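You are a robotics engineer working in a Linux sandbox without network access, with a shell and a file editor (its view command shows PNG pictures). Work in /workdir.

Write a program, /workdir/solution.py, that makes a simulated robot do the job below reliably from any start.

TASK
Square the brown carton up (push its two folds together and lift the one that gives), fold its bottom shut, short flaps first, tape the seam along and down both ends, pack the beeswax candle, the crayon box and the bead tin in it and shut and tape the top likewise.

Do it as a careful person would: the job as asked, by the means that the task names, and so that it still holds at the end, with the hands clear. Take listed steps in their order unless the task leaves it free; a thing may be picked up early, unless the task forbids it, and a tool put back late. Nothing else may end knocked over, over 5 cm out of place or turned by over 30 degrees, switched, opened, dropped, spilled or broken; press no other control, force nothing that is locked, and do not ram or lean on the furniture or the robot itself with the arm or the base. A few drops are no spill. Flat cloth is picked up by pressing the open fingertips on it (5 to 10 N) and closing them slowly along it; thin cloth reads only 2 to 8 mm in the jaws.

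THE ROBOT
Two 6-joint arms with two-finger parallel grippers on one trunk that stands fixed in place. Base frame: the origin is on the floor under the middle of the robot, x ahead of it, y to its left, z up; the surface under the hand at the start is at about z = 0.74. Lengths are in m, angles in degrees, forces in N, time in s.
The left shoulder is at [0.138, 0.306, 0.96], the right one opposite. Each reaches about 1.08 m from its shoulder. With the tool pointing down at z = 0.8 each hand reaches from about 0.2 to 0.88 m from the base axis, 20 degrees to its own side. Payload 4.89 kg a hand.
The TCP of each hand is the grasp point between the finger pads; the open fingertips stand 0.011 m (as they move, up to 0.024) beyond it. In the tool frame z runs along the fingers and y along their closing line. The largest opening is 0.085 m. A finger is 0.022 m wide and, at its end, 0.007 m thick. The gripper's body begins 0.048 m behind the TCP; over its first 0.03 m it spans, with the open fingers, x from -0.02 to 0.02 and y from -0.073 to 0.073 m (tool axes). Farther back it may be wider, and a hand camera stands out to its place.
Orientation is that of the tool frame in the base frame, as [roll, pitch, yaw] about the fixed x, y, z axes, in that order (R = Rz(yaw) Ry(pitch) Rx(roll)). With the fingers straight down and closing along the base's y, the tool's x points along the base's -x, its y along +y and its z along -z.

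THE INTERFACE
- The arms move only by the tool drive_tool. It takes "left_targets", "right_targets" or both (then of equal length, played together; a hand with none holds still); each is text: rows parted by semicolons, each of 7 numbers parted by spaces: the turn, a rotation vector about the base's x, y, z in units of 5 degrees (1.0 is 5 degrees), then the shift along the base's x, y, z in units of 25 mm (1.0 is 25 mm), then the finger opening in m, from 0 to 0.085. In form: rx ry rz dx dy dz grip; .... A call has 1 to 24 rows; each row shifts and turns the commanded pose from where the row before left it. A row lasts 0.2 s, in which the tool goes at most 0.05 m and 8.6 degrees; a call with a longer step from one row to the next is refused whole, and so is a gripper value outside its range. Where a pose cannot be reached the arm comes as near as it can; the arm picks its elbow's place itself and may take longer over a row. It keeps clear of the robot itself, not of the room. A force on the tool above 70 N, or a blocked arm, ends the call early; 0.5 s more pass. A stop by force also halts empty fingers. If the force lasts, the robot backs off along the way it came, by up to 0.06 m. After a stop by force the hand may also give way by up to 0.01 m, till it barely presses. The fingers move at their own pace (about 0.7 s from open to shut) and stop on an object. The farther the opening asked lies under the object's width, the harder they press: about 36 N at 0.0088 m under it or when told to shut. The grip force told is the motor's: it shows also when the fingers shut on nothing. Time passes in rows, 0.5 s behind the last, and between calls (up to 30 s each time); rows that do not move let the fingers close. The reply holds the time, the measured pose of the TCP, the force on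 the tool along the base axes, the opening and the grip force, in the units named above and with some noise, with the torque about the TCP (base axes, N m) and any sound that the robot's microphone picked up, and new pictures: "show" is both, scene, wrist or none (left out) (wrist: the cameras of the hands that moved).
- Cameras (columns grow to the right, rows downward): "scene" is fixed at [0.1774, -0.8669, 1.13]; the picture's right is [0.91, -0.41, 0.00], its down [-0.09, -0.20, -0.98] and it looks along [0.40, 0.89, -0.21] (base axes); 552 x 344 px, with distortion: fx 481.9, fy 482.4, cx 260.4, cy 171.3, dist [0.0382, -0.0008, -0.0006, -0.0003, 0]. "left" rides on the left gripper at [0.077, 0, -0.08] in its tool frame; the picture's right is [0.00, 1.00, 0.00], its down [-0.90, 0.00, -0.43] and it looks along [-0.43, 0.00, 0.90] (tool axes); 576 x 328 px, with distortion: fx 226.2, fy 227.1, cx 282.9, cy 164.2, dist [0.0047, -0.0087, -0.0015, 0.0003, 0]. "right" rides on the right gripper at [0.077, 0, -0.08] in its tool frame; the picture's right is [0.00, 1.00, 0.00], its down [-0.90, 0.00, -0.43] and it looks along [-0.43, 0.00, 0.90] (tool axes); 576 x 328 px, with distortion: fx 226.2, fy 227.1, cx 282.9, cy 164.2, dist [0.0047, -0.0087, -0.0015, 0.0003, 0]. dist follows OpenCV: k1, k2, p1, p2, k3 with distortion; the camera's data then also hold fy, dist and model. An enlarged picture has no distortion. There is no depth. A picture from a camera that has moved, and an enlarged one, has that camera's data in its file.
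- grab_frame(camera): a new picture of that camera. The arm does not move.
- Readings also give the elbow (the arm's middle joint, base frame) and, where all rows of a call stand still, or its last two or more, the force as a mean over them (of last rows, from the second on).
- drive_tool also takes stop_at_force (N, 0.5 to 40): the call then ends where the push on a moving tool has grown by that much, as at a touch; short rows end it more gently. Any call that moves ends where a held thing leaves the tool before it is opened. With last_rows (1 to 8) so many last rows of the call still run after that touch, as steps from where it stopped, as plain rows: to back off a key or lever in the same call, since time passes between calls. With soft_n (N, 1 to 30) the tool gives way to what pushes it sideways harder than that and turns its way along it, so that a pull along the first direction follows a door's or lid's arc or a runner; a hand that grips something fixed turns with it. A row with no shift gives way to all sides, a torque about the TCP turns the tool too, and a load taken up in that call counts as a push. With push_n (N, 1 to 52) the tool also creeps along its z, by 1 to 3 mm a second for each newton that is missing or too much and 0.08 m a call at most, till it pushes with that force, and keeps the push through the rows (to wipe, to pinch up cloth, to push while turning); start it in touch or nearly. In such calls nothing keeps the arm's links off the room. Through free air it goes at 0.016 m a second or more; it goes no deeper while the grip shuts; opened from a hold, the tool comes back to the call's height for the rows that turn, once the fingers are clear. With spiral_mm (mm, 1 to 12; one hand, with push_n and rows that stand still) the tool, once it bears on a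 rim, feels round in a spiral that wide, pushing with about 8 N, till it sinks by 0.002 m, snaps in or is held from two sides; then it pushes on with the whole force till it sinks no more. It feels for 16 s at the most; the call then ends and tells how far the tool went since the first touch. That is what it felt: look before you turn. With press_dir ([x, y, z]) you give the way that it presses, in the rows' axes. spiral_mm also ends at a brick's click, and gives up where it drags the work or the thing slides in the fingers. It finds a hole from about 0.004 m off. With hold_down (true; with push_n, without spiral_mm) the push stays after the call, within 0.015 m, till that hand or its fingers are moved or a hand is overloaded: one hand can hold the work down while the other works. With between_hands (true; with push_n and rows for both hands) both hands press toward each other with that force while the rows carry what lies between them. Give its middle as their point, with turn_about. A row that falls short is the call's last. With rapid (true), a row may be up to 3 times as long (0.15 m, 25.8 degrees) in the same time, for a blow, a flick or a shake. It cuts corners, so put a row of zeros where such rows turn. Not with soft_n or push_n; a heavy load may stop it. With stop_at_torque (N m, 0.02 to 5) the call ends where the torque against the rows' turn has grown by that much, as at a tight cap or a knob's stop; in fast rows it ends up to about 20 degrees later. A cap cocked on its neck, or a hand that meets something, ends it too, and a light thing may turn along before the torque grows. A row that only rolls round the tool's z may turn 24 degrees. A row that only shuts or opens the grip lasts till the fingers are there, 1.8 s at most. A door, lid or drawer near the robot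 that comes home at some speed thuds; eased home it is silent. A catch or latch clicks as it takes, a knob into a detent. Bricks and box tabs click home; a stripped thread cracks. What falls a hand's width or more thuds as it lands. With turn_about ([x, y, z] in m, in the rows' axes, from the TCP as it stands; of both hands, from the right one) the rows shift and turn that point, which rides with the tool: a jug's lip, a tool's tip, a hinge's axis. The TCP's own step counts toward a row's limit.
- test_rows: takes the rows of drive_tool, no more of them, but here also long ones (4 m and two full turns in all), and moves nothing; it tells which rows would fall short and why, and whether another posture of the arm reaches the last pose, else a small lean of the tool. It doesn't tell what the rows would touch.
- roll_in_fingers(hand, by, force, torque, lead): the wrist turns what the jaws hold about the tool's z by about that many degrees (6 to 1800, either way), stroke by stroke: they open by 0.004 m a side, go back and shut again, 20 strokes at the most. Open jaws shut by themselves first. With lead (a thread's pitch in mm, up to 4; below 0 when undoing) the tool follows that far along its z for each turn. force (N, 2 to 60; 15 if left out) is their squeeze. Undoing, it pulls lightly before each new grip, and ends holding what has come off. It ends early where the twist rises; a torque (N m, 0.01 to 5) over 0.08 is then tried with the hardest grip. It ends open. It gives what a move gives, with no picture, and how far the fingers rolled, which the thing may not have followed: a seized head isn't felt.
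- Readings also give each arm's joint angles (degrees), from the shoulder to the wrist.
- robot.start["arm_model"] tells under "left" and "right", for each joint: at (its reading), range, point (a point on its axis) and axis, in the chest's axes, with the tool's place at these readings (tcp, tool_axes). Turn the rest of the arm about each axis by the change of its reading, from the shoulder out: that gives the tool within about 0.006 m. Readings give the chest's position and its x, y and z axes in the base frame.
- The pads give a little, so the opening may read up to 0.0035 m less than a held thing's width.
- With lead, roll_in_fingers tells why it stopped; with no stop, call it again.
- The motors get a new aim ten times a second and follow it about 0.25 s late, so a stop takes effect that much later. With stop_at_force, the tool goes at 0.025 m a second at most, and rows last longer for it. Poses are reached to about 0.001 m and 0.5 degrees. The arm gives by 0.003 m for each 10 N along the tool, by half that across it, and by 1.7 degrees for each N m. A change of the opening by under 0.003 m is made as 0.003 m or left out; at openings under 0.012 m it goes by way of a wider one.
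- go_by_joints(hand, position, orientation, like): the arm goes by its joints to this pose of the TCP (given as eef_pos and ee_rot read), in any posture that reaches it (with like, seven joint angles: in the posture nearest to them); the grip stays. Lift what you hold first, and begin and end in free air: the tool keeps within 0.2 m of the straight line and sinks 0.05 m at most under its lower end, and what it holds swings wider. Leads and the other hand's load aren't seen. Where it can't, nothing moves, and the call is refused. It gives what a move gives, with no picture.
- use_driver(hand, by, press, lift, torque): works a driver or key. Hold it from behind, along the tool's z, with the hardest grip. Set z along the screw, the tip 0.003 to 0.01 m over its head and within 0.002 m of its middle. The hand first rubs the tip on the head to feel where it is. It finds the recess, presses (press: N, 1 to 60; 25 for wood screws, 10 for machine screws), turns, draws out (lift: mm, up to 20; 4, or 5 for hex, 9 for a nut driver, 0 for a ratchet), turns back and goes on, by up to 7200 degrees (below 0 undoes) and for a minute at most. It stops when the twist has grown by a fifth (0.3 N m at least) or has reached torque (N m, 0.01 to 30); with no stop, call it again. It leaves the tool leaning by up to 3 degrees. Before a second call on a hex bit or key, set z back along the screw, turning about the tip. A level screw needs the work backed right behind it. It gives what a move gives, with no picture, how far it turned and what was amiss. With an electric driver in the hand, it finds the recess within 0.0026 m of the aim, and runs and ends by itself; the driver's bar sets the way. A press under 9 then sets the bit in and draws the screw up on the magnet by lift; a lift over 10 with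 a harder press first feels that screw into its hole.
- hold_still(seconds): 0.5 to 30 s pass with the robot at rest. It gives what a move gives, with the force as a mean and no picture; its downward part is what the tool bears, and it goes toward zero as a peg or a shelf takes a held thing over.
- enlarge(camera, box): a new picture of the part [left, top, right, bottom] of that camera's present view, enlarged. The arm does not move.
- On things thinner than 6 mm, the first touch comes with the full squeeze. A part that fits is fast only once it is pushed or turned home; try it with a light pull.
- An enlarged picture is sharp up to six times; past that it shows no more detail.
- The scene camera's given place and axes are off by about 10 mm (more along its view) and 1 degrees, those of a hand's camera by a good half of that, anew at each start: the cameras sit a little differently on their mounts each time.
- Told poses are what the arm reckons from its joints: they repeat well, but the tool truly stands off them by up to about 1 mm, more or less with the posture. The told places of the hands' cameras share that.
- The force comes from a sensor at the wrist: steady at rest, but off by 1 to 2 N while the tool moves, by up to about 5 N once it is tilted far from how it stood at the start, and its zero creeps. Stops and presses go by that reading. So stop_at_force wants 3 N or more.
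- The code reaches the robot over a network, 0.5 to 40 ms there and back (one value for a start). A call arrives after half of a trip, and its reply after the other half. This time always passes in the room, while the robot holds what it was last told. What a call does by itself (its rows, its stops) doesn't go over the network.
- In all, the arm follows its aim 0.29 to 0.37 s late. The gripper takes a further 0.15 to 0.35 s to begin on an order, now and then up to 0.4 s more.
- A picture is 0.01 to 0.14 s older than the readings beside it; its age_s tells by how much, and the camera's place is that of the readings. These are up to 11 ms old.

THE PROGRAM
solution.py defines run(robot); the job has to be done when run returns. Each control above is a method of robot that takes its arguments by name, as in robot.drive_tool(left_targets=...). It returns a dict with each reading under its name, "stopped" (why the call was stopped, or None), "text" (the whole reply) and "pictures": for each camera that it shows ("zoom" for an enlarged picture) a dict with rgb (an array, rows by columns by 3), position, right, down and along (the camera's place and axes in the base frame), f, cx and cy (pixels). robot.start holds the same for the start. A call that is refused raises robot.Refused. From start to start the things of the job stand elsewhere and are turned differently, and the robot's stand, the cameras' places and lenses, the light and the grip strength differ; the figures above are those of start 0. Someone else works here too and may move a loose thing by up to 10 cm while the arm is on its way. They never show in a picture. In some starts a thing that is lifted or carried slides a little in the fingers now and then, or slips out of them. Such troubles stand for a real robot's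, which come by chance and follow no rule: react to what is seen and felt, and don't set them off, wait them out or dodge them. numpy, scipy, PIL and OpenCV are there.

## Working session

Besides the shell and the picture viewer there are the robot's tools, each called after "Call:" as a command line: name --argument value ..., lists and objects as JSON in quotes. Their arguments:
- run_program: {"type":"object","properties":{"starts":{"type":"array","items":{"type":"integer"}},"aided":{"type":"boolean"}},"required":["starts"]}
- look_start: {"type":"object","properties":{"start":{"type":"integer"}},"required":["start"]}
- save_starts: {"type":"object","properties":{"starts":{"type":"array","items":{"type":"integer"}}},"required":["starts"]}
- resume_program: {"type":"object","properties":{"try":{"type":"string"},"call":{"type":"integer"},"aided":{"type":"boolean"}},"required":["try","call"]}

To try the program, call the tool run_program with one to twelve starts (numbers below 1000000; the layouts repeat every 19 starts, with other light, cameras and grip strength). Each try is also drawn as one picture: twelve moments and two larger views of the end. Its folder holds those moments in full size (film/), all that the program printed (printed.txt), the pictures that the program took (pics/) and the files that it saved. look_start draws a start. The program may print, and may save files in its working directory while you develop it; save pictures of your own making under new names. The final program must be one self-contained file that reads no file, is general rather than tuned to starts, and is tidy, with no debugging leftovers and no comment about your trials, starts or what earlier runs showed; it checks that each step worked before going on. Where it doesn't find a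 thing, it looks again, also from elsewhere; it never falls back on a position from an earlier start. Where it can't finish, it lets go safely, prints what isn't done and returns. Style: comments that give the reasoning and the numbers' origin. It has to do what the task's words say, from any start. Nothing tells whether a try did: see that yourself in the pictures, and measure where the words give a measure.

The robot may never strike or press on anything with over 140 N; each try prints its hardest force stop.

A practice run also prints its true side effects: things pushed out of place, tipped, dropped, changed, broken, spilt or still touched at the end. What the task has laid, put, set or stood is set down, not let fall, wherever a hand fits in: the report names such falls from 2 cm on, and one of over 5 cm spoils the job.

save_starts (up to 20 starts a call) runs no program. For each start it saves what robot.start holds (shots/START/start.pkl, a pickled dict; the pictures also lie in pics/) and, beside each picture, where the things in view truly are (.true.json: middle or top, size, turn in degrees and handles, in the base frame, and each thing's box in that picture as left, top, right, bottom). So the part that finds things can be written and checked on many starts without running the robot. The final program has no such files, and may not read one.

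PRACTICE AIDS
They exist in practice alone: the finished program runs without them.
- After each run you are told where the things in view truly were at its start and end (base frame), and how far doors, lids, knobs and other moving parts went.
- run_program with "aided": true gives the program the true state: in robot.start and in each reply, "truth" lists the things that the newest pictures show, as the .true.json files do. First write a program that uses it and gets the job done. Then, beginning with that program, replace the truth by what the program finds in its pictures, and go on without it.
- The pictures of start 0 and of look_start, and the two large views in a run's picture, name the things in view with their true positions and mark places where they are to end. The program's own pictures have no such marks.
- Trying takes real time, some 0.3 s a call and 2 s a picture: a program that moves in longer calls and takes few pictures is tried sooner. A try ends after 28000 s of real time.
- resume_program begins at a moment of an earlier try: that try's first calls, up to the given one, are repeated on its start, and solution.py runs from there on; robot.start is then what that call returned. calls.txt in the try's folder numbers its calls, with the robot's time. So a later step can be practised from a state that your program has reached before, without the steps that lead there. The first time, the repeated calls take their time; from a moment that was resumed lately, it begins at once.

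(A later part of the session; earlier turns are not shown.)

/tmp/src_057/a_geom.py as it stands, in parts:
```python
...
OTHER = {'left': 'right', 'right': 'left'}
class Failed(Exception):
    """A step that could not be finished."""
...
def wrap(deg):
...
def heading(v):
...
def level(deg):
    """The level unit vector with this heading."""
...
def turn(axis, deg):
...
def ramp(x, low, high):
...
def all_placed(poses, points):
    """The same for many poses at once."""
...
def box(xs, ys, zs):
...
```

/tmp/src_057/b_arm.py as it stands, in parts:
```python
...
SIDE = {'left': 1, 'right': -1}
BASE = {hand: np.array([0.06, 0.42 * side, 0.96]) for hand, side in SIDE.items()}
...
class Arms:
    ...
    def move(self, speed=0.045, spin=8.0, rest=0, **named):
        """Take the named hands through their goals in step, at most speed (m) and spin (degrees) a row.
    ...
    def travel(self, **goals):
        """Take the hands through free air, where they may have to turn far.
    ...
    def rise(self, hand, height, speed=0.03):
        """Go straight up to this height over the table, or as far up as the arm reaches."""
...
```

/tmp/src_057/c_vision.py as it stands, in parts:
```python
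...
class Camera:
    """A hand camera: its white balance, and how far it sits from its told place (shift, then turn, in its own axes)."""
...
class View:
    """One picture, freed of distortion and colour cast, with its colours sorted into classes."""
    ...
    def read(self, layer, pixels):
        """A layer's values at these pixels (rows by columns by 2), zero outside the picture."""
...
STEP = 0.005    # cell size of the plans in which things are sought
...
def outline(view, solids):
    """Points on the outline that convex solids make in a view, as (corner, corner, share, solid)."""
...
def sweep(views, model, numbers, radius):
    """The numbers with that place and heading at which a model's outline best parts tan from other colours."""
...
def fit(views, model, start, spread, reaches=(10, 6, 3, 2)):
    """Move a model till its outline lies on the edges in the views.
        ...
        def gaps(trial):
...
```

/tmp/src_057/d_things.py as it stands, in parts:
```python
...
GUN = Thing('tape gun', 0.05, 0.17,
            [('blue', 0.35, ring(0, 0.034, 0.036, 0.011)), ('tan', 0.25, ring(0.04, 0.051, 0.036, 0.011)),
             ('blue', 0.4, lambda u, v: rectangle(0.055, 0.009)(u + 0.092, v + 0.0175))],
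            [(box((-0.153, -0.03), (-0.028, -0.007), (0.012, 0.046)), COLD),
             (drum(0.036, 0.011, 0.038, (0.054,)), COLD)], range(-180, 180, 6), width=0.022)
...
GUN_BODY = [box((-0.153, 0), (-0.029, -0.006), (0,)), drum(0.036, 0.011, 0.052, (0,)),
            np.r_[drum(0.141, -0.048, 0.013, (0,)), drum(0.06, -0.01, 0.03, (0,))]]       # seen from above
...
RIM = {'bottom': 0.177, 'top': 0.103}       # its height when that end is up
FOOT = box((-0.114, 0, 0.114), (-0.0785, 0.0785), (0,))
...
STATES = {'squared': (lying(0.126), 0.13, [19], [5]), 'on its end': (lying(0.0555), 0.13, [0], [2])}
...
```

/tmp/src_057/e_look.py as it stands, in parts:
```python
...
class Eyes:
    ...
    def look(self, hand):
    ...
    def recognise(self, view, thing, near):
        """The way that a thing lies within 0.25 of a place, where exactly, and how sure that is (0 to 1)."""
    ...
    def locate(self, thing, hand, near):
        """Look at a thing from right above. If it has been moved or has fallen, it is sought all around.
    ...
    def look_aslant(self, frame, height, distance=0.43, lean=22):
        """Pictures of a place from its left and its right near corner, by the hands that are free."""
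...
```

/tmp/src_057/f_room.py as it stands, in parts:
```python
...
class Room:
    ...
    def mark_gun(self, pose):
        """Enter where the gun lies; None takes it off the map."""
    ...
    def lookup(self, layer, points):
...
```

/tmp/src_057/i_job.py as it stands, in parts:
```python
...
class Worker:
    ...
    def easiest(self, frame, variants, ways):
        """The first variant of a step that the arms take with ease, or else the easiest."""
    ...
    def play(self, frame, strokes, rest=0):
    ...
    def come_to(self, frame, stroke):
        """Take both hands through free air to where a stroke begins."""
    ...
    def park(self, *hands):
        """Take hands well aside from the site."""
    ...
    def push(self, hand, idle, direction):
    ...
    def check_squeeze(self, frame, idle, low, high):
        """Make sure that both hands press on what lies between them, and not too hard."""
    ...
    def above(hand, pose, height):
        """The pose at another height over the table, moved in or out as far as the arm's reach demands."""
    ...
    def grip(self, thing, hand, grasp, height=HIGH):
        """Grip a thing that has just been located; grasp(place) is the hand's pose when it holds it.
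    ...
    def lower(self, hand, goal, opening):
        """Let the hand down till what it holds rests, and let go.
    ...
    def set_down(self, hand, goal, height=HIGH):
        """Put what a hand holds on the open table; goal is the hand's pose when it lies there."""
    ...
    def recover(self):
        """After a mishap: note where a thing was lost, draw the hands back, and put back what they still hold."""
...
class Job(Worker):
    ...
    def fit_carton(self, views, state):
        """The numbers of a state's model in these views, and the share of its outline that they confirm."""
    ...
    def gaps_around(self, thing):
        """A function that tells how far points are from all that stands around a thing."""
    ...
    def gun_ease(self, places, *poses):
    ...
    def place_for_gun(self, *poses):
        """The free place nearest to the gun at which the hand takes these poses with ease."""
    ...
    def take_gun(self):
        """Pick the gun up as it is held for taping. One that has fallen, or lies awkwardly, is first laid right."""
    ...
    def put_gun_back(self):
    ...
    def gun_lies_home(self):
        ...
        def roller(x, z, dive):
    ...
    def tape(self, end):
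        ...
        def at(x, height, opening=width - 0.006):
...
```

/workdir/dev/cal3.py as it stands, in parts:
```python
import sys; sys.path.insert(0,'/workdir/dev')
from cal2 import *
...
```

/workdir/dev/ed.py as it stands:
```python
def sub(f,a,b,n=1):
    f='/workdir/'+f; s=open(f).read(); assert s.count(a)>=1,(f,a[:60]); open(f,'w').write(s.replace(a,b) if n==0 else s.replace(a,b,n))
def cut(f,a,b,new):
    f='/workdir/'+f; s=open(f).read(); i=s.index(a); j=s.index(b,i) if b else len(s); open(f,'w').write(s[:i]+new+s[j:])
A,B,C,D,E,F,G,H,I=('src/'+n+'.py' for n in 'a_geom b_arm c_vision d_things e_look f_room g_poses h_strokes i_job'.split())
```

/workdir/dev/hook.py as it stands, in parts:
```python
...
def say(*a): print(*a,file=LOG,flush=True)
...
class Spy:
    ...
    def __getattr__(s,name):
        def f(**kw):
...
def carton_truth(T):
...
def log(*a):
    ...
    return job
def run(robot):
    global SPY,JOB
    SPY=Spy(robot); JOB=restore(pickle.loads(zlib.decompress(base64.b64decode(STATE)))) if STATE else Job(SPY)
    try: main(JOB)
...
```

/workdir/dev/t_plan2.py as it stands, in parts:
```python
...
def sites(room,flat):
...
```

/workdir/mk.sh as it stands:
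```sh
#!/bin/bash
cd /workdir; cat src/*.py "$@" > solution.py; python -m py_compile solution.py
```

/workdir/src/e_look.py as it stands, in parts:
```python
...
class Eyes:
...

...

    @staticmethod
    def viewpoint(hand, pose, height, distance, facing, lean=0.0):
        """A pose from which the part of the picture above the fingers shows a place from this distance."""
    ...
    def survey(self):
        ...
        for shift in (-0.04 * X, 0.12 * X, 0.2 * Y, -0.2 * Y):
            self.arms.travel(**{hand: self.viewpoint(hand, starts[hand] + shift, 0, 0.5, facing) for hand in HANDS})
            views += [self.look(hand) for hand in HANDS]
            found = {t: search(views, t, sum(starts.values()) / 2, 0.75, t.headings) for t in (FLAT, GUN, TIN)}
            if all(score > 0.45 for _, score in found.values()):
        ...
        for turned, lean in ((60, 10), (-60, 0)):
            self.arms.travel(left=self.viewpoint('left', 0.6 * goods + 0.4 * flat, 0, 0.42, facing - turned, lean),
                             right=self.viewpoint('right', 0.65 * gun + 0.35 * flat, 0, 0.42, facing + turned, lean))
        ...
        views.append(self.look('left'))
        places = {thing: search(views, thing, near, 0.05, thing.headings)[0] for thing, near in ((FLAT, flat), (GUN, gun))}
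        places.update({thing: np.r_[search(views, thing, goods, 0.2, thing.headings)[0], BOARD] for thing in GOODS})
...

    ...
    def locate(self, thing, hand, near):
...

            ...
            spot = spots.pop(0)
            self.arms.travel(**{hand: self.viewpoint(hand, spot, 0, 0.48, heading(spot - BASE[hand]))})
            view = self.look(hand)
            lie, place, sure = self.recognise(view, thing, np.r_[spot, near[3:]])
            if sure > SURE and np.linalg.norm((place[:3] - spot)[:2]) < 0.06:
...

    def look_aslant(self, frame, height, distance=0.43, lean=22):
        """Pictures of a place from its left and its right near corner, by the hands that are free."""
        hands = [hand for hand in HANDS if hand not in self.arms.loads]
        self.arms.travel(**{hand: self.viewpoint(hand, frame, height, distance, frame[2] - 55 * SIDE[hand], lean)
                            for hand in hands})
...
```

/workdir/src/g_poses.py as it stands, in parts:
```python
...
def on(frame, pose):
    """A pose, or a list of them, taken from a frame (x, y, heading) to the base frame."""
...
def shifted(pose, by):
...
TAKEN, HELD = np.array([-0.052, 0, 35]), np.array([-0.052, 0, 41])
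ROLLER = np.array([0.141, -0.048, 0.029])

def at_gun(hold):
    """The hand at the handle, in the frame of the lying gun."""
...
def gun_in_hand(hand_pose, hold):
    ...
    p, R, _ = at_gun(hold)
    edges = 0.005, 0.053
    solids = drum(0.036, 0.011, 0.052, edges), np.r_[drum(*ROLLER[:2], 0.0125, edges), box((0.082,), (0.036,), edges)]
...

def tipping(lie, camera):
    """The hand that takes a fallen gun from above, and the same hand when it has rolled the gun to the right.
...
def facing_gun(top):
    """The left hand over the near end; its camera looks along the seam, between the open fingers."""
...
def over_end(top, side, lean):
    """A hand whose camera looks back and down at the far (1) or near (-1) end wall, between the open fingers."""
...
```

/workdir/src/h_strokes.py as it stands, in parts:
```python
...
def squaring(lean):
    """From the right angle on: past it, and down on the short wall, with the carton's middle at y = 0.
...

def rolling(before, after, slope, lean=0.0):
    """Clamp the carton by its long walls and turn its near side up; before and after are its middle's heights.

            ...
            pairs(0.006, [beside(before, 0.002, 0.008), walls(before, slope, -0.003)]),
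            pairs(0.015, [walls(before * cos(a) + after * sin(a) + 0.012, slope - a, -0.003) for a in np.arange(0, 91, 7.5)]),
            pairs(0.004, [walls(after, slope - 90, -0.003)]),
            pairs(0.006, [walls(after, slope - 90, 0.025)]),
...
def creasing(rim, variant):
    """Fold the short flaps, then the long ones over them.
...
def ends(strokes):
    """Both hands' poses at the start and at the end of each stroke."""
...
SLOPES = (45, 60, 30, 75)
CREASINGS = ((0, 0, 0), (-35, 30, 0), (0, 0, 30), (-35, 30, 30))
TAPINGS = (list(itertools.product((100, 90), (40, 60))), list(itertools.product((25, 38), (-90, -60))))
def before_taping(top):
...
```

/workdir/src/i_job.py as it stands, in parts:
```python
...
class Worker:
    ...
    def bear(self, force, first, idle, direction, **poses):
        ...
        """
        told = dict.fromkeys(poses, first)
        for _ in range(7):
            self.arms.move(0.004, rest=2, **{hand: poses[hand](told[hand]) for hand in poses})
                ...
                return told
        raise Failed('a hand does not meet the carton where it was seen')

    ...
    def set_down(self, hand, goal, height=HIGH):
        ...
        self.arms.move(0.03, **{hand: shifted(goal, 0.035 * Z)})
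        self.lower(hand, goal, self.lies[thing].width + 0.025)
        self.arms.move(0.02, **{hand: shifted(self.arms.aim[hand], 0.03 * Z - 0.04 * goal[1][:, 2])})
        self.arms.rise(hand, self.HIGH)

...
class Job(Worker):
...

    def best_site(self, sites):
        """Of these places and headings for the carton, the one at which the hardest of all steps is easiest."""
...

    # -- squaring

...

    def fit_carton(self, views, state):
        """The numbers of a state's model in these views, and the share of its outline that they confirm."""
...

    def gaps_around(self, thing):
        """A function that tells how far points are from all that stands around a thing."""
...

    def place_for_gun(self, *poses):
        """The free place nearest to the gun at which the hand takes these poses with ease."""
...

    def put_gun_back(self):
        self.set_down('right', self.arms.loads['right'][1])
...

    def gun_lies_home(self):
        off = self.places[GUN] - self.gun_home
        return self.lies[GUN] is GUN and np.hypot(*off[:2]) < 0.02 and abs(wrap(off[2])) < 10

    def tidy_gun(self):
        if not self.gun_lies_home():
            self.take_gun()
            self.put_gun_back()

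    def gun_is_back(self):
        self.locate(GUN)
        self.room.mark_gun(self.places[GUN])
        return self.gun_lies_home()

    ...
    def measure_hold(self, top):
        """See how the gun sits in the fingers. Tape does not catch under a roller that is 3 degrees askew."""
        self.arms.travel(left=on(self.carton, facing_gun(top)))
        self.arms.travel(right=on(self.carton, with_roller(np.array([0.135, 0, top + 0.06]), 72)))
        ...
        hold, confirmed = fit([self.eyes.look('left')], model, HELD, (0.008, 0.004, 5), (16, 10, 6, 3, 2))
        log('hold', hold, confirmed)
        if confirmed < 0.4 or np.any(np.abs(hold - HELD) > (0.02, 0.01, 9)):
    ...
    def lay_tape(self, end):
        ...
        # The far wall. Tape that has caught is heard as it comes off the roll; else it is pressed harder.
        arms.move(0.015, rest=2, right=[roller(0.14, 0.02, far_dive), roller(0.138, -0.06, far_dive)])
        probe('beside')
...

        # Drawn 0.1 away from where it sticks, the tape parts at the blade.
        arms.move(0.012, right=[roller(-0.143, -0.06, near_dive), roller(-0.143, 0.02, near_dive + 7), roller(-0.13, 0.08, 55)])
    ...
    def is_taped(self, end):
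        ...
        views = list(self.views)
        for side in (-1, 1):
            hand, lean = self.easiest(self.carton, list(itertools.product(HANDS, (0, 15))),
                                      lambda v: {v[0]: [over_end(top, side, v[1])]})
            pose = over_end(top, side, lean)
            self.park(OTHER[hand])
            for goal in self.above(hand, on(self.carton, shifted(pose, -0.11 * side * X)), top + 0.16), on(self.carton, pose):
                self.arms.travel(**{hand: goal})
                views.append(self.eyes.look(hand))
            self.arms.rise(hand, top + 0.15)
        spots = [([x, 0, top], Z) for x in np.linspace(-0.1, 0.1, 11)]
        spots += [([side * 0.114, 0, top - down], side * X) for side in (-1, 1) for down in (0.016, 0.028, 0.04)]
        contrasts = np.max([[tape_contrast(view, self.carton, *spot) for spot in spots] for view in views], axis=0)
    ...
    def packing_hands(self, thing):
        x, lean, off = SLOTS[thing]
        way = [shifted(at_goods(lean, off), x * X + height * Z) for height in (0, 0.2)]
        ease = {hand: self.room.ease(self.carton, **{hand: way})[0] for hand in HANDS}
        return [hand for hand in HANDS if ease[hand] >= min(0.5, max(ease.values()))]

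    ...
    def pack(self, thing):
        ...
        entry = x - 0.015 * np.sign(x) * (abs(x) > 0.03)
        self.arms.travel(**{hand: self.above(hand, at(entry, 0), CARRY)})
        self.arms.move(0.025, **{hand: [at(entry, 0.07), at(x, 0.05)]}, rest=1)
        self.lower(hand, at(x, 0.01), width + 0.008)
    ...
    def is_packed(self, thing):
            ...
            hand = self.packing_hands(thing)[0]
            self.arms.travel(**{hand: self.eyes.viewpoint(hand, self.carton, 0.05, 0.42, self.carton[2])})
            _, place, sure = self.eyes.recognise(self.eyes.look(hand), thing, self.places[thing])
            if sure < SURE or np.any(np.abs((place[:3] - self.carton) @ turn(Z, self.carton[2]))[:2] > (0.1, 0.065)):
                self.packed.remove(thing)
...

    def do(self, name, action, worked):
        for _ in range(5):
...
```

```bash
cd /workdir && cat > /tmp/ed2.py <<'E'
import sys; sys.path.insert(0,'/workdir/dev')
from ed import *
# viewing moves
sub(E,'''    @staticmethod
    def viewpoint(''','''    def look_from(self, **poses):
        """Pictures from these poses of the hands, or from as near to them as the arms get."""
        with contextlib.suppress(OutOfReach):
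            self.arms.travel(**poses)
        return [self.look(hand) for hand in poses]

    @staticmethod
    def viewpoint(''')
sub(E,'''            self.arms.travel(**{hand: self.viewpoint(hand, starts[hand] + shift, 0, 0.5, facing) for hand in HANDS})
            views += [self.look(hand) for hand in HANDS]
''','''            views += self.look_from(**{hand: self.viewpoint(hand, starts[hand] + shift, 0, 0.5, facing) for hand in HANDS})
''')
cut(E,"            self.arms.travel(left=self.viewpoint('left', 0.6","        places = {thing: search",'''            views += self.look_from(left=self.viewpoint('left', 0.6 * goods + 0.4 * flat, 0, 0.42, facing - turned, lean),
                                    right=self.viewpoint('right', 0.65 * gun + 0.35 * flat, 0, 0.42, facing + turned, lean))
        views += self.look_from(left=self.viewpoint('left', goods, 0.03, 0.3, facing),
                                right=self.viewpoint('right', gun - 0.03 * level(gun[2]), 0.03, 0.33, facing))
        views += self.look_from(left=self.viewpoint('left', flat, 0, 0.4, facing))
''')
sub(E,'''            self.arms.travel(**{hand: self.viewpoint(hand, spot, 0, 0.48, heading(spot - BASE[hand]))})
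            view = self.look(hand)
''','''            view, = self.look_from(**{hand: self.viewpoint(hand, spot, 0, 0.48, heading(spot - BASE[hand]))})
''')
cut(E,"        hands = [hand for hand in HANDS if hand not in self.arms.loads]\n        self.arms.travel",None,'''        return self.look_from(**{hand: self.viewpoint(hand, frame, height, distance, frame[2] - 55 * SIDE[hand], lean)
                                 for hand in HANDS if hand not in self.arms.loads})
''')
# carrying
sub(H,'def rolling(before, after, slope, lean=0.0):','def rolling(before, after, slope, lean=0.0, angle=90):')
sub(H,'"""Clamp the carton by its long walls and turn its near side up; before','"""Clamp the carton by its long walls and turn its near side up by angle; before')
sub(H,'for a in np.arange(0, 91, 7.5)]','for a in np.linspace(0, angle, 13)]')
sub(H,'slope - 90','slope - angle',0)
sub(G,'edges = 0.005, 0.053','edges = 0.007, 0.055')
sub(G,'ROLLER = np.array([0.141, -0.048, 0.029])','ROLLER = np.array([0.141, -0.048, 0.031])')
# bear
cut(I,"        told = dict.fromkeys(poses, first)\n","        raise Failed('a hand does not meet",'''        told, missing, gain = (dict.fromkeys(poses, value) for value in (first, 0.0, 1.0))
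        for _ in range(9):
            self.arms.move(0.004, rest=2, **{hand: poses[hand](told[hand]) for hand in poses})
            for hand in poses:
                before, missing[hand] = missing[hand], force - self.push(hand, idle, direction)
                if before * missing[hand] < 0:      # overshot
                    gain[hand] = 0.55
                told[hand] += gain[hand] * np.clip(missing[hand], -7, 7)
            log('bear', force, told, missing)
            if all(abs(m) < 0.4 + 0.12 * force for m in missing.values()):
                return told
''')
sub(I,'''        self.lower(hand, goal, self.lies[thing].width + 0.025)
        self.arms.move(0.02, **{hand: shifted(self.arms.aim[hand], 0.03 * Z - 0.04 * goal[1][:, 2])})
''','''        self.lower(hand, goal, min(self.lies[thing].width + 0.032, 0.085))
        self.arms.move(0.015, **{hand: shifted(self.arms.aim[hand], -0.07 * goal[1][:, 2])})    # so that no finger hooks it
''')
# do
cut(I,"    def do(self, name","\n\ndef run(robot)",'''    def attempt(self, name, action):
        """What an action or a check returns; after a mishap, None."""
        try:
            return action()
        except Failed as mishap:
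            print(f'{name}: {mishap}')
            log('MISHAP', name, mishap)
            self.recover()

    def do(self, name, action, worked):
        for _ in range(5):
            self.attempt(name, action)
            if self.attempt(name, worked):
                return
        raise Failed('five attempts have failed')
''')
# site ease
cut(I,"    def best_site(self, sites):","    # -- squaring",'''    def site_ease(self, sites):
        """For these places and headings of the carton, the ease of the hardest of all steps."""
        feet = all_placed(sites, FOOT)
        ease = np.minimum(self.room.lookup(self.room.to_edge, feet) / 0.02, self.room.gaps(feet) / 0.03).min(axis=1)
        ease = np.where(ease > 0.45, np.minimum(ease, 1.6), -99)
        steps = [[taping_ends(rim, part, v) for v in variants] for rim in RIM.values() for part, variants in enumerate(TAPINGS)]
        steps += [[ends(rolling(*heights, slope)) for slope in SLOPES] for heights in ((0.1135, 0.0555), (0.12, 0.12))]
        steps += [[ends(squaring(lean)) for lean in (0, 30)]]
        steps += [[ends(creasing(rim, variant)) for variant in CREASINGS] for rim in RIM.values()]
        for variants in steps:
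            hopeful = ease >= min(-0.5, ease.max() - 0.6)
            ease[hopeful] = np.minimum(ease[hopeful], np.max([self.room.ease(sites[hopeful], **ways) for ways in variants], axis=0))
            ease[~hopeful] = -99
        return ease

    def best_site(self, sites):
        ease = self.site_ease(sites)
        log('site ease', ease.max(), sites[np.argmax(ease - np.abs(sites[:, 2]) / 50)])
        return sites[np.argmax(ease - np.abs(sites[:, 2]) / 50)]

''')
cut(I,"    def fit_carton(self","    def gaps_around",'''    def fit_carton(self, views, state, near):
        """The numbers of a state's model within 0.12 of a place, and the share of its outline that is confirmed."""
        model, _, shape, spread = STATES[state]
        expected = np.r_[near, shape]
        found, confirmed = max((fit(views, model, start, [0.015, 0.015, 5, *spread])
                                for start in (expected, sweep(views, model, expected, 0.12))), key=lambda f: f[1])
        log('carton', state, found, confirmed)
        return found, confirmed * np.all(np.abs(found[3:] - shape) < 4 * np.array(spread))

    def carton_is(self, goal):
        """Measure the carton, and tell whether it has reached this state or is still as it was.

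        If it is not where it was left, it is sought all around from farther off, and then measured there.
        """
        states = sorted({goal, self.state} - {'flat'})
        for distance, lean in ((0.43, 22), (0.55, 10), (0.43, 22)):
            self.views = self.eyes.look_aslant(self.carton, STATES[goal][1], distance, lean)
            shifts = box((0, -0.2, 0.2), (0, -0.2, 0.2), (0, -60, 60)) if distance > 0.5 else [0]
            state, found, confirmed = max(((state, *self.fit_carton(self.views, state, self.carton + shift))
                                           for state in states for shift in shifts), key=lambda option: option[2])
            if confirmed > 0.5:
                moved, self.carton = np.linalg.norm((found[:3] - self.carton)[:2]), found[:3]
                if moved < 0.06 or distance < 0.5:
                    self.state, self.shape = state, found[3:]
                    return state == goal
        if self.state != 'flat':
            raise Failed('the carton does not stand as it should')
        return False

    def check_unmoved(self, views):
        """Make sure that nothing has moved the carton since it was measured. From close by, its x is seen poorly."""
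        model, _, _, spread = STATES[self.state]
        found, confirmed = fit(views, model, np.r_[self.carton, self.shape], [0.015, 0.015, 5, *spread], (24, 16, 10, 6, 3, 2))
        off = (found[:3] - self.carton) @ turn(Z, self.carton[2])
        log('unmoved', self.state, off, confirmed)
        if confirmed < 0.3 or np.any(np.abs(off) > (0.018, 0.008, 3)):
            raise Failed('the carton is not where it was seen')

    def approach(self, stroke):
        self.come_to(self.carton, stroke)
        self.check_unmoved([self.eyes.look(hand) for hand in HANDS])

    def roll_over(self, before, after, angle=90):
        lean = self.shape[0] if self.state == 'squared' else 0
        slope = self.easiest([self.carton, self.site], [slope - 45 + angle / 2 for slope in SLOPES],
                             lambda slope: ends(rolling(before, after, slope, lean, angle)))
        come, squeeze, roll, *leave = rolling(before, after, slope, lean, angle)
        log('slope', slope)
        self.approach(come)
        self.play(self.carton, [come], rest=2)
        idle = self.idle()
        self.play(self.carton, [squeeze], rest=2)
        self.check_squeeze(self.carton, idle, 4, 18)
        frames = np.linspace(self.carton, self.site, len(roll[1]))
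        self.arms.move(roll[0], **{hand: list(map(on, frames, way)) for hand, way in zip(HANDS, roll[1:])})
        self.carton = self.site
        self.play(self.site, leave)

    def keep_at_site(self):
        """Carry the carton back if it has been pushed to where the work is hard."""
        here, there = (self.site_ease(place[None])[0] for place in (self.carton, self.site))
        log('keep', here, there)
        if here < min(0.4, there - 0.4):
            self.tidy_gun()
            self.carton_is(self.state)
            self.roll_over(*[RIM[self.state.split()[0]] - 0.05] * 2, angle=0)
            self.carton_is(self.state)

    def fold(self, end):
        self.keep_at_site()
        strokes = creasing(RIM[end], self.easiest(self.carton, CREASINGS, lambda v: ends(creasing(RIM[end], v))))
        self.approach(strokes[0])
        self.play(self.carton, strokes)

''')
cut(I,"    def place_for_gun(self","    def put_gun_back",'''    def place_for_gun(self, margin, *poses):
        """The free place nearest to the gun, margin from the table's edge, at which the hand takes these poses with ease."""
        moves = box(*[np.arange(-0.24, 0.241, 0.015)] * 2, range(-180, 180, 10))
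        places = self.places[GUN] + moves
        body = all_placed(places, np.concatenate(GUN_BODY)[::6])
        room = np.minimum(self.gaps_around(GUN)(body), self.room.lookup(self.room.to_edge, body) - margin).min(axis=1) / 0.015
        places, moves = places[room > min(0.7, room.max() - 0.1)], moves[room > min(0.7, room.max() - 0.1)]
        ease = self.gun_ease(places, *poses)
        best = np.argmax(np.minimum(ease, 0.8) - np.linalg.norm(moves * [1, 1, 0.002], axis=1))
        log('place for gun', places[best], ease[best])
        return places[best]

    def move_gun(self, grasp, place, pose):
        """Take the gun with one pose of the hand, and leave it at another place with another."""
        self.grip(GUN, 'right', lambda place: on(place, grasp))
        self.arms.rise('right', 0.13, 0.015)
        self.set_down('right', on(place, pose), 0.13)
        self.places[GUN] = place
        self.locate(GUN)

    def grip_gun(self):
        """Grip the gun as it is held for taping. One that has fallen, or lies awkwardly, is first laid right."""
        self.room.mark_gun(None)
        self.locate(GUN)
        for _ in range(5):
            lie, here = self.lies[GUN], self.places[GUN]
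            if lie is not GUN:
                grasp, rolled = max((tipping(lie, camera) for camera in (180, 0)), key=lambda t: min(1, *self.gun_ease(here, t[0])))
                self.move_gun(grasp, self.place_for_gun(0.04, rolled), rolled)
            elif self.gun_ease(here, at_gun(TAKEN), at_gun(HELD))[0] < 0.3:
                hold = max((TAKEN - less * Z for less in (15, 25, 35)), key=lambda h: min(0.5, *self.gun_ease(here, at_gun(h))))
                self.move_gun(at_gun(hold), self.place_for_gun(-0.03, at_gun(hold), at_gun(HELD)), at_gun(hold + 3 * Z))
            else:
                break
        else:
            raise Failed('the tape gun does not lie so that it can be taken')
        if self.gun_home is None:
            self.gun_home = self.places[GUN].copy()
        self.grip(GUN, 'right', lambda place: on(place, at_gun(TAKEN)))
        self.arms.loads['right'] = GUN, on(self.gun_home, at_gun(HELD))

    def lift_gun(self):
        self.arms.rise('right', 0.06, 0.008)
        self.arms.rise('right', self.HIGH)
        self.arms.travel(right=self.above('right', self.arms.loads['right'][1], self.HIGH))

''')
cut(I,"    def gun_lies_home(self","    def gun_is_back",'''    def gun_lies_home(self):
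        if self.gun_home is None:
            return True
        off = self.places[GUN] - self.gun_home
        return self.lies[GUN] is GUN and np.hypot(*off[:2]) < 0.02 and abs(wrap(off[2])) < 10

    def tidy_gun(self):
        if not self.gun_lies_home():
            self.grip_gun()
            self.lift_gun()
            self.put_gun_back()

''')
cut(I,"        self.arms.travel(left=on(self.carton, facing_gun(top)))","        log('hold', hold",'''        beside, behind = on(self.carton, before_taping(top))
        self.arms.travel(right=beside)
        self.arms.move(0.035, right=behind)
        views = self.eyes.look_from(left=on(self.carton, facing_gun(top)))
        self.check_unmoved(views)
        hold, confirmed = fit(views, partial(gun_in_hand, self.arms.pose('right')), HELD, (0.008, 0.004, 5), (16, 10, 6, 3, 2))
''')
sub(I,"right=[roller(0.14, 0.02, far_dive), roller(0.138, -0.06, far_dive)])","right=[roller(0.14, 0.02, 85), roller(0.139, -0.02, far_dive), roller(0.138, -0.06, far_dive)])")
sub(I,"        # Drawn 0.1 away from where it sticks, the tape parts at the blade.","        # The tape parts when the gun is drawn 0.1 away from where it sticks.")
sub(I,'''        self.take_gun()
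        self.carton_is(self.state)
        log('STEP gun')
''','''        self.keep_at_site()
        self.grip_gun()
        self.carton_is(self.state)
        log('STEP gun')
        self.lift_gun()
''')
cut(I,"        for side in (-1, 1):\n            hand, lean = self.easiest","        spots = [([x, 0, top], Z)",'''        for side in (-1, 1):
            def poses(lean):
                pose = over_end(top, side, lean)
                return [shifted(pose, -0.11 * side * X + (top + 0.16 - pose[0][2]) * Z), pose]

            hand, lean = self.easiest(self.carton, list(itertools.product(HANDS, (0, 15))), lambda v: {v[0]: poses(v[1])})
            self.park(OTHER[hand])
            for pose in on(self.carton, poses(lean)):
                views += self.eyes.look_from(**{hand: pose})
            self.arms.rise(hand, top + 0.15)
''')
sub(I,'''            self.arms.travel(**{hand: self.eyes.viewpoint(hand, self.carton, 0.05, 0.42, self.carton[2])})
            _, place, sure = self.eyes.recognise(self.eyes.look(hand), thing, self.places[thing])
''','''            view, = self.eyes.look_from(**{hand: self.eyes.viewpoint(hand, self.carton, 0.05, 0.42, self.carton[2])})
            _, place, sure = self.eyes.recognise(view, thing, self.places[thing])
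''')
sub(I,'''        x, lean, off = SLOTS[thing]
        self.locate(thing)
''','''        x, lean, off = SLOTS[thing]
        self.keep_at_site()
        self.locate(thing)
''')
sub(I,'''        self.arms.travel(**{hand: self.above(hand, at(entry, 0), CARRY)})
''','''        self.check_unmoved(self.eyes.look_from(**{hand: self.above(hand, at(entry, 0), CARRY)}))
''')
E
python /tmp/ed2.py && ./mk.sh dev/hook.py && grep -n "take_gun\|fit_carton" src/*.py dev/hook.py; grep -h -A1 'carton ' runs/055_start*/log.txt | grep -v true | grep -E 'carton (squared|on its|bottom open|top open|bottom shut)' | awk '{print $4,$5,$NF}' | sed 's/\[.*, //' | awk '{k=$1; v=$NF; if(!(k in m)||v<m[k])m[k]=v} END{for(k in m)print k,m[k]}'
```

```text
src/i_job.py:276:    def fit_carton(self, views, state, near):
src/i_job.py:294:            state, found, confirmed = max(((state, *self.fit_carton(self.views, state, self.carton + shift))
on 0.4743
squared 0.3404
bottom 0.1755
top 0.447
```

```bash
cd /workdir && cat > /tmp/ed3.py <<'E'
import sys; sys.path.insert(0,'/workdir/dev')
from ed import *
sub(I,'''        log('carton', state, found, confirmed)
        return found, confirmed * np.all(np.abs(found[3:] - shape) < 4 * np.array(spread))
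''','''        in_sight = np.mean([len(outline(view, [solid for solid, _ in model(found)])[0]) for view in views])
        return found, confirmed * ramp(in_sight, 0, 60) * np.all(np.abs(found[3:] - shape) < 4 * np.array(spread))
''')
sub(I,'''            if confirmed > 0.5:
                moved,''','''            log('carton', state, found, confirmed)
            if confirmed > 0.5:
                moved,''')
E
python /tmp/ed3.py && ./mk.sh dev/hook.py && cat > /tmp/t33.py <<'E'
# check_unmoved on the approach views of a run
import sys,re,glob; sys.path.insert(0,'/workdir/dev')
from tv import *
for d in sorted(glob.glob(f'/workdir/runs/{sys.argv[1]}*')):
  t=d.split('/')[-1]; L=open(d+'/log.txt').read(); D,_=views(t,[]); cams={}
  for h,(e,g) in D['cams'].items():
        c=cams[h]=Camera.__new__(Camera); c.error,c.gains=e,g
  ms=list(re.finditer(r'\[(\d+) t=\d+\] (?:carton (\w+(?: \w+)*) (\[.*?\]) (\S+)|STEP (.*)|(slope))',L)); o=[]; prev=None; step=None
  for m in ms:
    if m[5]: step=m[5]; first=True; continue
    if m[6]: continue
    if first and step and step.split()[0] in('stand','fold','turn'):
        n=int(m[1]); V=[View(p,cams[p['cam']]) for p in D['pics'] if p['n'] in(n-1,n) and p['cam'] in cams]; st=m[2]
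        model,_,shape,spread=STATES[st]; e=best[st]
        f,cf=fit(V,model,e,[0.015,0.015,5,*spread],(24,16,10,6,3,2)); off=(f[:3]-e[:3])@turn(Z,e[2])
        o.append('%s %d,%d,%.1f %.2f'%(st[0]+st.split()[-1][0],off[0]*1000,off[1]*1000,off[2],cf))
    else: best=dict(globals().get('best',{}),**{m[2]:np.array(eval(m[3]))})
    first=False
  print(t[-2:],' | '.join(o))
E
sed -i 's/o=\[\]; prev=None/o=[]; first=False; prev=None/' /tmp/t33.py; python /tmp/t33.py 055
```

```text
38 ss 0,0,-2.0 0.65 | bo 0,-2,-0.3 0.77 | bs 1,0,-0.5 0.64 | oe -6,1,1.8 0.60 | to 1,-1,-0.2 0.75
40 ss -1,-1,-0.9 0.71 | bo 1,0,0.2 0.71
45 ss -1,0,-1.8 0.68 | bo 0,0,-0.1 0.66 | bs 2,1,-0.0 0.63 | oe 0,0,-0.9 0.45 | to 2,1,0.4 0.65
48 ss 0,0,-1.0 0.65 | bo 1,0,-0.3 0.65 | bs -2,1,-0.3 0.59 | oe -6,0,2.1 0.67 | to 1,-1,-0.1 0.61
50 ss -1,0,-1.3 0.73 | bo 1,0,-0.1 0.78
52 ss -1,-2,-0.5 0.66 | bo 3,0,-0.5 0.76 | bs 1,1,-0.6 0.52 | oe 0,0,2.2 0.57 | to 2,0,-0.3 0.75
53 ss -3,-3,-0.7 0.71 | bo 0,0,-0.2 0.80 | bs 0,0,1.2 0.61 | oe 2,0,-4.1 0.51 | to 0,0,0.0 0.70
54 ss 0,0,-1.5 0.76 | bo 0,0,-0.3 0.72 | bs -1,0,-0.1 0.69 | oe -5,0,1.6 0.68 | to 1,-1,-0.2 0.69
55 ss 0,1,-1.1 0.59 | bo 2,-1,-0.1 0.71 | bs -2,1,-0.1 0.54 | oe 0,0,-1.8 0.53 | to 2,0,-0.3 0.63
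56 ss 0,0,-1.1 0.82 | bo 2,0,0.1 0.74 | bs 2,1,0.2 0.67 | oe -4,0,1.0 0.74 | to 2,0,0.1 0.66
65 ss -2,-1,-2.0 0.67 | bo 1,1,0.2 0.37 | bs -5,0,-0.2 0.51 | oe -7,0,2.4 0.66 | to 2,0,-0.2 0.69
70 ss -2,0,-0.6 0.80 | bo 0,0,-0.5 0.63 | bs 0,1,-0.4 0.72 | oe -5,2,-0.2 0.70 | to 2,0,-0.3 0.67
```

```bash
cd /workdir && cat > /tmp/ed4.py <<'E'
import sys; sys.path.insert(0,'/workdir/dev')
from ed import *
sub(I,'def check_unmoved(self, views):','def check_unmoved(self, views, within=(0.018, 0.012, 6)):')
sub(I,'if confirmed < 0.3 or np.any(np.abs(off) > (0.018, 0.008, 3)):','if confirmed < 0.25 or np.any(np.abs(off) > within):')
sub(I,'        self.check_unmoved(views)\n','        self.check_unmoved(views, (0.018, 0.006, 2.5))\n')
E
python /tmp/ed4.py && cat > dev/e36.py <<'E'
# practice: the gun is let fall at random rows of its free moves
class Dropper(Spy):
    left=0; rng=None; at=None
    def drive_tool(s,**kw):
        call=Spy.__getattr__(s,'drive_tool')
        if s.at is None or 'right' not in JOB.arms.loads or 'right_targets' not in kw or 'stop_at_force' in kw: return call(**kw)
        rows=[r.split() for r in kw['right_targets'].split(';')]
        for k,r in enumerate(rows):
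            v=np.array(r,float); d=max(np.linalg.norm(v[3:6])*0.025,np.linalg.norm(v[:3])*5/8*0.04)
            if d>0.0085: s.at-=d
            if s.at<0: break
        else: return call(**kw)
        s.at=None; rows=rows[:k+2]+[['0']*7]*3
        rows=[r[:6]+['0.06'] if i>=max(k-1,0) else r for i,r in enumerate(rows)][:24]
        r=call(right_targets='; '.join(' '.join(r) for r in rows))
        call(right_targets='0 0 0 0 0 0 0.085; 0 0 0 0 0 0 0.085')
        r=call(right_targets='0 0 0 0 0 0 0.0')
        if r['right_gripper_width']>0.01: say('HOOKED'); 
        r['stopped']='the held thing left the tool'; SPY.new={}
        Spy.__getattr__(s,'grab_frame')(camera='scene'); t=SPY.new.get('blue tape gun',{})
        say(f'[{s.n} t=0] DROP at',np.round(r['right_eef_pos'],2),'->',t.get('centre'),t.get('yaw'),t.get('tilt'),'|',carton_truth(SPY.new)[-50:])
        return r
def main(job):
    SPY.__class__=Dropper; rng=np.random.default_rng(int(abs(SPY.start['left_eef_pos'][0]*1e4)+SPY.start['pictures']['left']['rgb'].sum()))
    lift=job.lift_gun; tape=job.tape; n={'bottom':NB,'top':NT}
    def taping(end):
        if n[end]: n[end]-=1; SPY.at=rng.uniform(0.02,SPAN); say('drop after',SPY.at)
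        try: tape(end)
        finally: SPY.at=None
    job.tape=taping
    for step in job.steps():
        if job.room: log('STEP',step[0])
        job.do(*step)
    job.park(*HANDS); log('DONE'); print('DONE')
NB,NT,SPAN=2,2,2.3
E
./mk.sh dev/hook.py dev/e36.py
```

```text
(no output)
```

Call:
run_program --starts '[57,58,59,60,61,63,84,66,69,89,73,75]' --aided true

```text
start 57: the program crashed; ended at 19 s after 14 calls; force stops 0; side effects: none; picture: runs/058_start57/film.png
truly, at the start (base frame, m): brown carton middle [0.681, 0.166, 0.742], turned -95.0 degrees; beeswax candle middle [0.693, 0.388, 0.765], turned -3.0 degrees; brown carton inside top [0.636, 0.169, 0.818], turned -95.0 degrees; crayon box middle [0.697, 0.475, 0.763], turned -3.0 degrees; bead tin middle [0.701, 0.563, 0.763], turned -3.0 degrees; brown carton back bottom flap middle [0.58, 0.024, 0.751], turned to 0.0 degrees (shut 90.0, open 0.0); brown carton right bottom flap middle [0.581, -0.012, 0.744], turned to -0.0 degrees (shut 90.0, open 0.0); brown carton back wall middle [0.668, 0.016, 0.751], turned to 178.0 degrees (shut 90.0, open 0.0); brown carton front bottom flap middle [0.592, 0.173, 0.742], turned to 0.0 degrees (shut 90.0, open 0.0); brown carton back top flap middle [0.757, 0.009, 0.751], turned to 0.0 degrees (shut 90.0, open 0.0); brown carton left bottom flap middle [0.599, 0.208, 0.748], turned to 0.0 degrees (shut 90.0, open 0.0); brown carton left wall middle [0.684, 0.201, 0.748], turned to 2.0 degrees (shut 90.0, open 0.0); blue tape gun middle [0.707, -0.202, 0.769], turned -1.0 degrees; brown carton front top flap middle [0.769, 0.158, 0.742], turned to 0.0 degrees (shut 90.0, open 0.0); brown carton left top flap middle [0.768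, 0.194, 0.748], turned to 0.0 degrees (shut 90.0, open 0.0); red project board middle [0.697, 0.475, 0.744], turned -3.0 degrees
truly, at the end (base frame, m): brown carton middle [0.681, 0.166, 0.742], turned -95.0 degrees; beeswax candle middle [0.693, 0.388, 0.765], turned -3.0 degrees; brown carton inside top [0.636, 0.169, 0.818], turned -95.0 degrees; crayon box middle [0.697, 0.475, 0.763], turned -3.0 degrees; bead tin middle [0.701, 0.563, 0.763], turned -3.0 degrees; blue tape gun middle [0.707, -0.202, 0.769], turned -1.0 degrees; brown carton back wall middle [0.668, 0.016, 0.751], turned to 178.0 degrees (shut 90.0, open 0.0); brown carton back bottom flap middle [0.58, 0.024, 0.751], turned to 0.0 degrees (shut 90.0, open 0.0); brown carton right wall middle [0.666, -0.019, 0.744], turned to 2.0 degrees (shut 90.0, open 0.0); brown carton left wall middle [0.684, 0.201, 0.748], turned to 2.0 degrees (shut 90.0, open 0.0); brown carton back top flap middle [0.757, 0.009, 0.751], turned to 0.0 degrees (shut 90.0, open 0.0); brown carton front bottom flap middle [0.592, 0.173, 0.742], turned to 0.0 degrees (shut 90.0, open 0.0); brown carton left bottom flap middle [0.599, 0.208, 0.748], turned to 0.0 degrees (shut 90.0, open 0.0); brown carton right top flap middle [0.75, -0.026, 0.744], turned to -0.0 degrees (shut 90.0, open 0.0); brown carton right bottom flap middle [0.581, -0.012, 0.744], turned to -0.0 degrees (shut 90.0, open 0.0); brown carton front top flap middle [0.769, 0.158, 0.742], turned to 0.0 degrees (shut 90.0, open 0.0)
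truly, parts that move: brown carton back bottom flap turns from 90 (shut) to 0 (open) degrees: 0 at the start, 0 to 0 on the way, 0 at the end; brown carton right bottom flap turns from 90 (shut) to 0 (open) degrees: -0 at the start, -0 to -0 on the way, -0 at the end; brown carton back wall turns from 90 (shut) to 0 (open) degrees: 178 at the start, 178 to 178 on the way, 178 at the end; brown carton front bottom flap turns from 90 (shut) to 0 (open) degrees: 0 at the start, 0 to 0 on the way, 0 at the end; brown carton back top flap turns from 90 (shut) to 0 (open) degrees: 0 at the start, 0 to 0 on the way, 0 at the end; brown carton left bottom flap turns from 90 (shut) to 0 (open) degrees: 0 at the start, 0 to 0 on the way, 0 at the end; brown carton left wall turns from 90 (shut) to 0 (open) degrees: 2 at the start, 2 to 2 on the way, 2 at the end; brown carton front top flap turns from 90 (shut) to 0 (open) degrees: 0 at the start, 0 to 0 on the way, 0 at the end
'state_{SPY.n}.pkz','wb').write(zlib.compress(pickle.dumps(st)))
                                                        ~~~~~~~~~~~~^^^^
AttributeError: Can't get local object 'main.<locals>.taping'

Traceback (most recent call last):
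  File "solution.py", line 1872, in run
    finally: SPY.dump(JOB)
             ~~~~~~~~^^^^^
  File "solution.py", line 1830, in dump
    def dump(s,job): pickle.dump(dict(s.state(job),pics=s.pics,truth=s.truth),open('survey.pkl','wb'))
                     ~~~~~~~~~~~^^^^^^^^^^^^^^^^^^^^^^^^^^^^^^^^^^^^^^^^^^^^^^^^^^^^^^^^^^^^^^^^^^^^^^
AttributeError: Can't get local object 'main.<locals>.taping'

start 58: the program crashed; ended at 19 s after 14 calls; force stops 0; side effects: none; picture: runs/058_start58/film.png
truly, at the start (base frame, m): brown carton middle [0.643, 0.218, 0.742], turned -104.0 degrees; beeswax candle middle [0.634, 0.462, 0.765], turned -80.0 degrees; brown carton inside top [0.6, 0.228, 0.818], turned -104.0 degrees; crayon box middle [0.721, 0.477, 0.763], turned -80.0 degrees; bead tin middle [0.808, 0.491, 0.763], turned -80.0 degrees; brown carton back bottom flap middle [0.522, 0.093, 0.751], turned to 0.0 degrees (shut 90.0, open 0.0); brown carton back wall middle [0.608, 0.072, 0.751], turned to 178.0 degrees (shut 90.0, open 0.0); brown carton right bottom flap middle [0.517, 0.058, 0.744], turned to -0.0 degrees (shut 90.0, open 0.0); brown carton right wall middle [0.6, 0.038, 0.744], turned to 2.0 degrees (shut 90.0, open 0.0); brown carton back top flap middle [0.694, 0.051, 0.751], turned to 0.0 degrees (shut 90.0, open 0.0); brown carton right top flap middle [0.682, 0.018, 0.744], turned to -0.0 degrees (shut 90.0, open 0.0); brown carton front bottom flap middle [0.557, 0.239, 0.742], turned to 0.1 degrees (shut 90.0, open 0.0); brown carton left bottom flap middle [0.569, 0.272, 0.748], turned to 0.0 degrees (shut 90.0, open 0.0); brown carton left wall middle [0.651, 0.252, 0.748], turned to 2.0 degrees (shut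 90.0, open 0.0); brown carton front top flap middle [0.729, 0.197, 0.742], turned to 0.1 degrees (shut 90.0, open 0.0); brown carton left top flap middle [0.734, 0.232, 0.748], turned to 0.0 degrees (shut 90.0, open 0.0)
truly, at the end (base frame, m): beeswax candle middle [0.634, 0.462, 0.765], turned -80.0 degrees; brown carton inside top [0.6, 0.228, 0.818], turned -104.0 degrees; crayon box middle [0.721, 0.477, 0.763], turned -80.0 degrees; bead tin middle [0.808, 0.491, 0.763], turned -80.0 degrees; blue tape gun middle [0.645, -0.188, 0.769], turned -8.0 degrees; brown carton back wall middle [0.608, 0.072, 0.751], turned to 178.0 degrees (shut 90.0, open 0.0); brown carton back bottom flap middle [0.522, 0.093, 0.751], turned to 0.0 degrees (shut 90.0, open 0.0); brown carton right wall middle [0.6, 0.038, 0.744], turned to 2.0 degrees (shut 90.0, open 0.0); brown carton back top flap middle [0.694, 0.051, 0.751], turned to 0.0 degrees (shut 90.0, open 0.0); brown carton left wall middle [0.651, 0.252, 0.748], turned to 2.0 degrees (shut 90.0, open 0.0); brown carton front bottom flap middle [0.557, 0.239, 0.742], turned to 0.1 degrees (shut 90.0, open 0.0); brown carton right bottom flap middle [0.517, 0.058, 0.744], turned to -0.0 degrees (shut 90.0, open 0.0); brown carton left bottom flap middle [0.569, 0.272, 0.748], turned to 0.0 degrees (shut 90.0, open 0.0); brown carton front top flap middle [0.729, 0.197, 0.742], turned to 0.1 degrees (shut 90.0, open 0.0); brown carton right top flap middle [0.682, 0.018, 0.744], turned to -0.0 degrees (shut 90.0, open 0.0); brown carton left top flap middle [0.734, 0.232, 0.748], turned to 0.0 degrees (shut 90.0, open 0.0)
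truly, parts that move: brown carton back bottom flap turns from 90 (shut) to 0 (open) degrees: 0 at the start, 0 to 0 on the way, 0 at the end; brown carton back wall turns from 90 (shut) to 0 (open) degrees: 178 at the start, 178 to 178 on the way, 178 at the end; brown carton right bottom flap turns from 90 (shut) to 0 (open) degrees: -0 at the start, -0 to -0 on the way, -0 at the end; brown carton right wall turns from 90 (shut) to 0 (open) degrees: 2 at the start, 2 to 2 on the way, 2 at the end; brown carton back top flap turns from 90 (shut) to 0 (open) degrees: 0 at the start, 0 to 0 on the way, 0 at the end; brown carton right top flap turns from 90 (shut) to 0 (open) degrees: -0 at the start, -0 to -0 on the way, -0 at the end; brown carton front bottom flap turns from 90 (shut) to 0 (open) degrees: 0.1 at the start, 0.1 to 0.1 on the way, 0.1 at the end; brown carton left bottom flap turns from 90 (shut) to 0 (open) degrees: 0 at the start, 0 to 0 on the way, 0 at the end
'state_{SPY.n}.pkz','wb').write(zlib.compress(pickle.dumps(st)))
                                                        ~~~~~~~~~~~~^^^^
AttributeError: Can't get local object 'main.<locals>.taping'

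Traceback (most recent call last):
  File "solution.py", line 1872, in run
    finally: SPY.dump(JOB)
             ~~~~~~~~^^^^^
  File "solution.py", line 1830, in dump
    def dump(s,job): pickle.dump(dict(s.state(job),pics=s.pics,truth=s.truth),open('survey.pkl','wb'))
                     ~~~~~~~~~~~^^^^^^^^^^^^^^^^^^^^^^^^^^^^^^^^^^^^^^^^^^^^^^^^^^^^^^^^^^^^^^^^^^^^^^
AttributeError: Can't get local object 'main.<locals>.taping'

start 59: the program crashed; ended at 16 s after 14 calls; force stops 0; side effects: none; picture: runs/058_start59/film.png
truly, at the start (base frame, m): brown carton middle [0.644, 0.095, 0.742], turned -68.0 degrees; beeswax candle middle [0.725, 0.379, 0.765], turned 108.0 degrees; brown carton inside top [0.603, 0.078, 0.818], turned -68.0 degrees; crayon box middle [0.641, 0.352, 0.763], turned 108.0 degrees; bead tin middle [0.557, 0.324, 0.763], turned 108.0 degrees; brown carton back bottom flap middle [0.619, -0.078, 0.751], turned to 0.0 degrees (shut 90.0, open 0.0); brown carton right bottom flap middle [0.636, -0.109, 0.744], turned to -0.0 degrees (shut 90.0, open 0.0); brown carton back wall middle [0.701, -0.044, 0.751], turned to 178.0 degrees (shut 90.0, open 0.0); brown carton front bottom flap middle [0.562, 0.061, 0.742], turned to 0.0 degrees (shut 90.0, open 0.0); brown carton right wall middle [0.715, -0.077, 0.744], turned to 2.0 degrees (shut 90.0, open 0.0); brown carton left bottom flap middle [0.552, 0.095, 0.748], turned to 0.0 degrees (shut 90.0, open 0.0); blue tape gun middle [0.654, -0.254, 0.769], turned 0.0 degrees; brown carton left wall middle [0.631, 0.127, 0.748], turned to 2.0 degrees (shut 90.0, open 0.0); red project board middle [0.641, 0.352, 0.744], turned 108.0 degrees; brown carton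 back top flap middle [0.784, -0.01, 0.751], turned to 0.0 degrees (shut 90.0, open 0.0); brown carton right top flap middle [0.793, -0.044, 0.744], turned to -0.0 degrees (shut 90.0, open 0.0)
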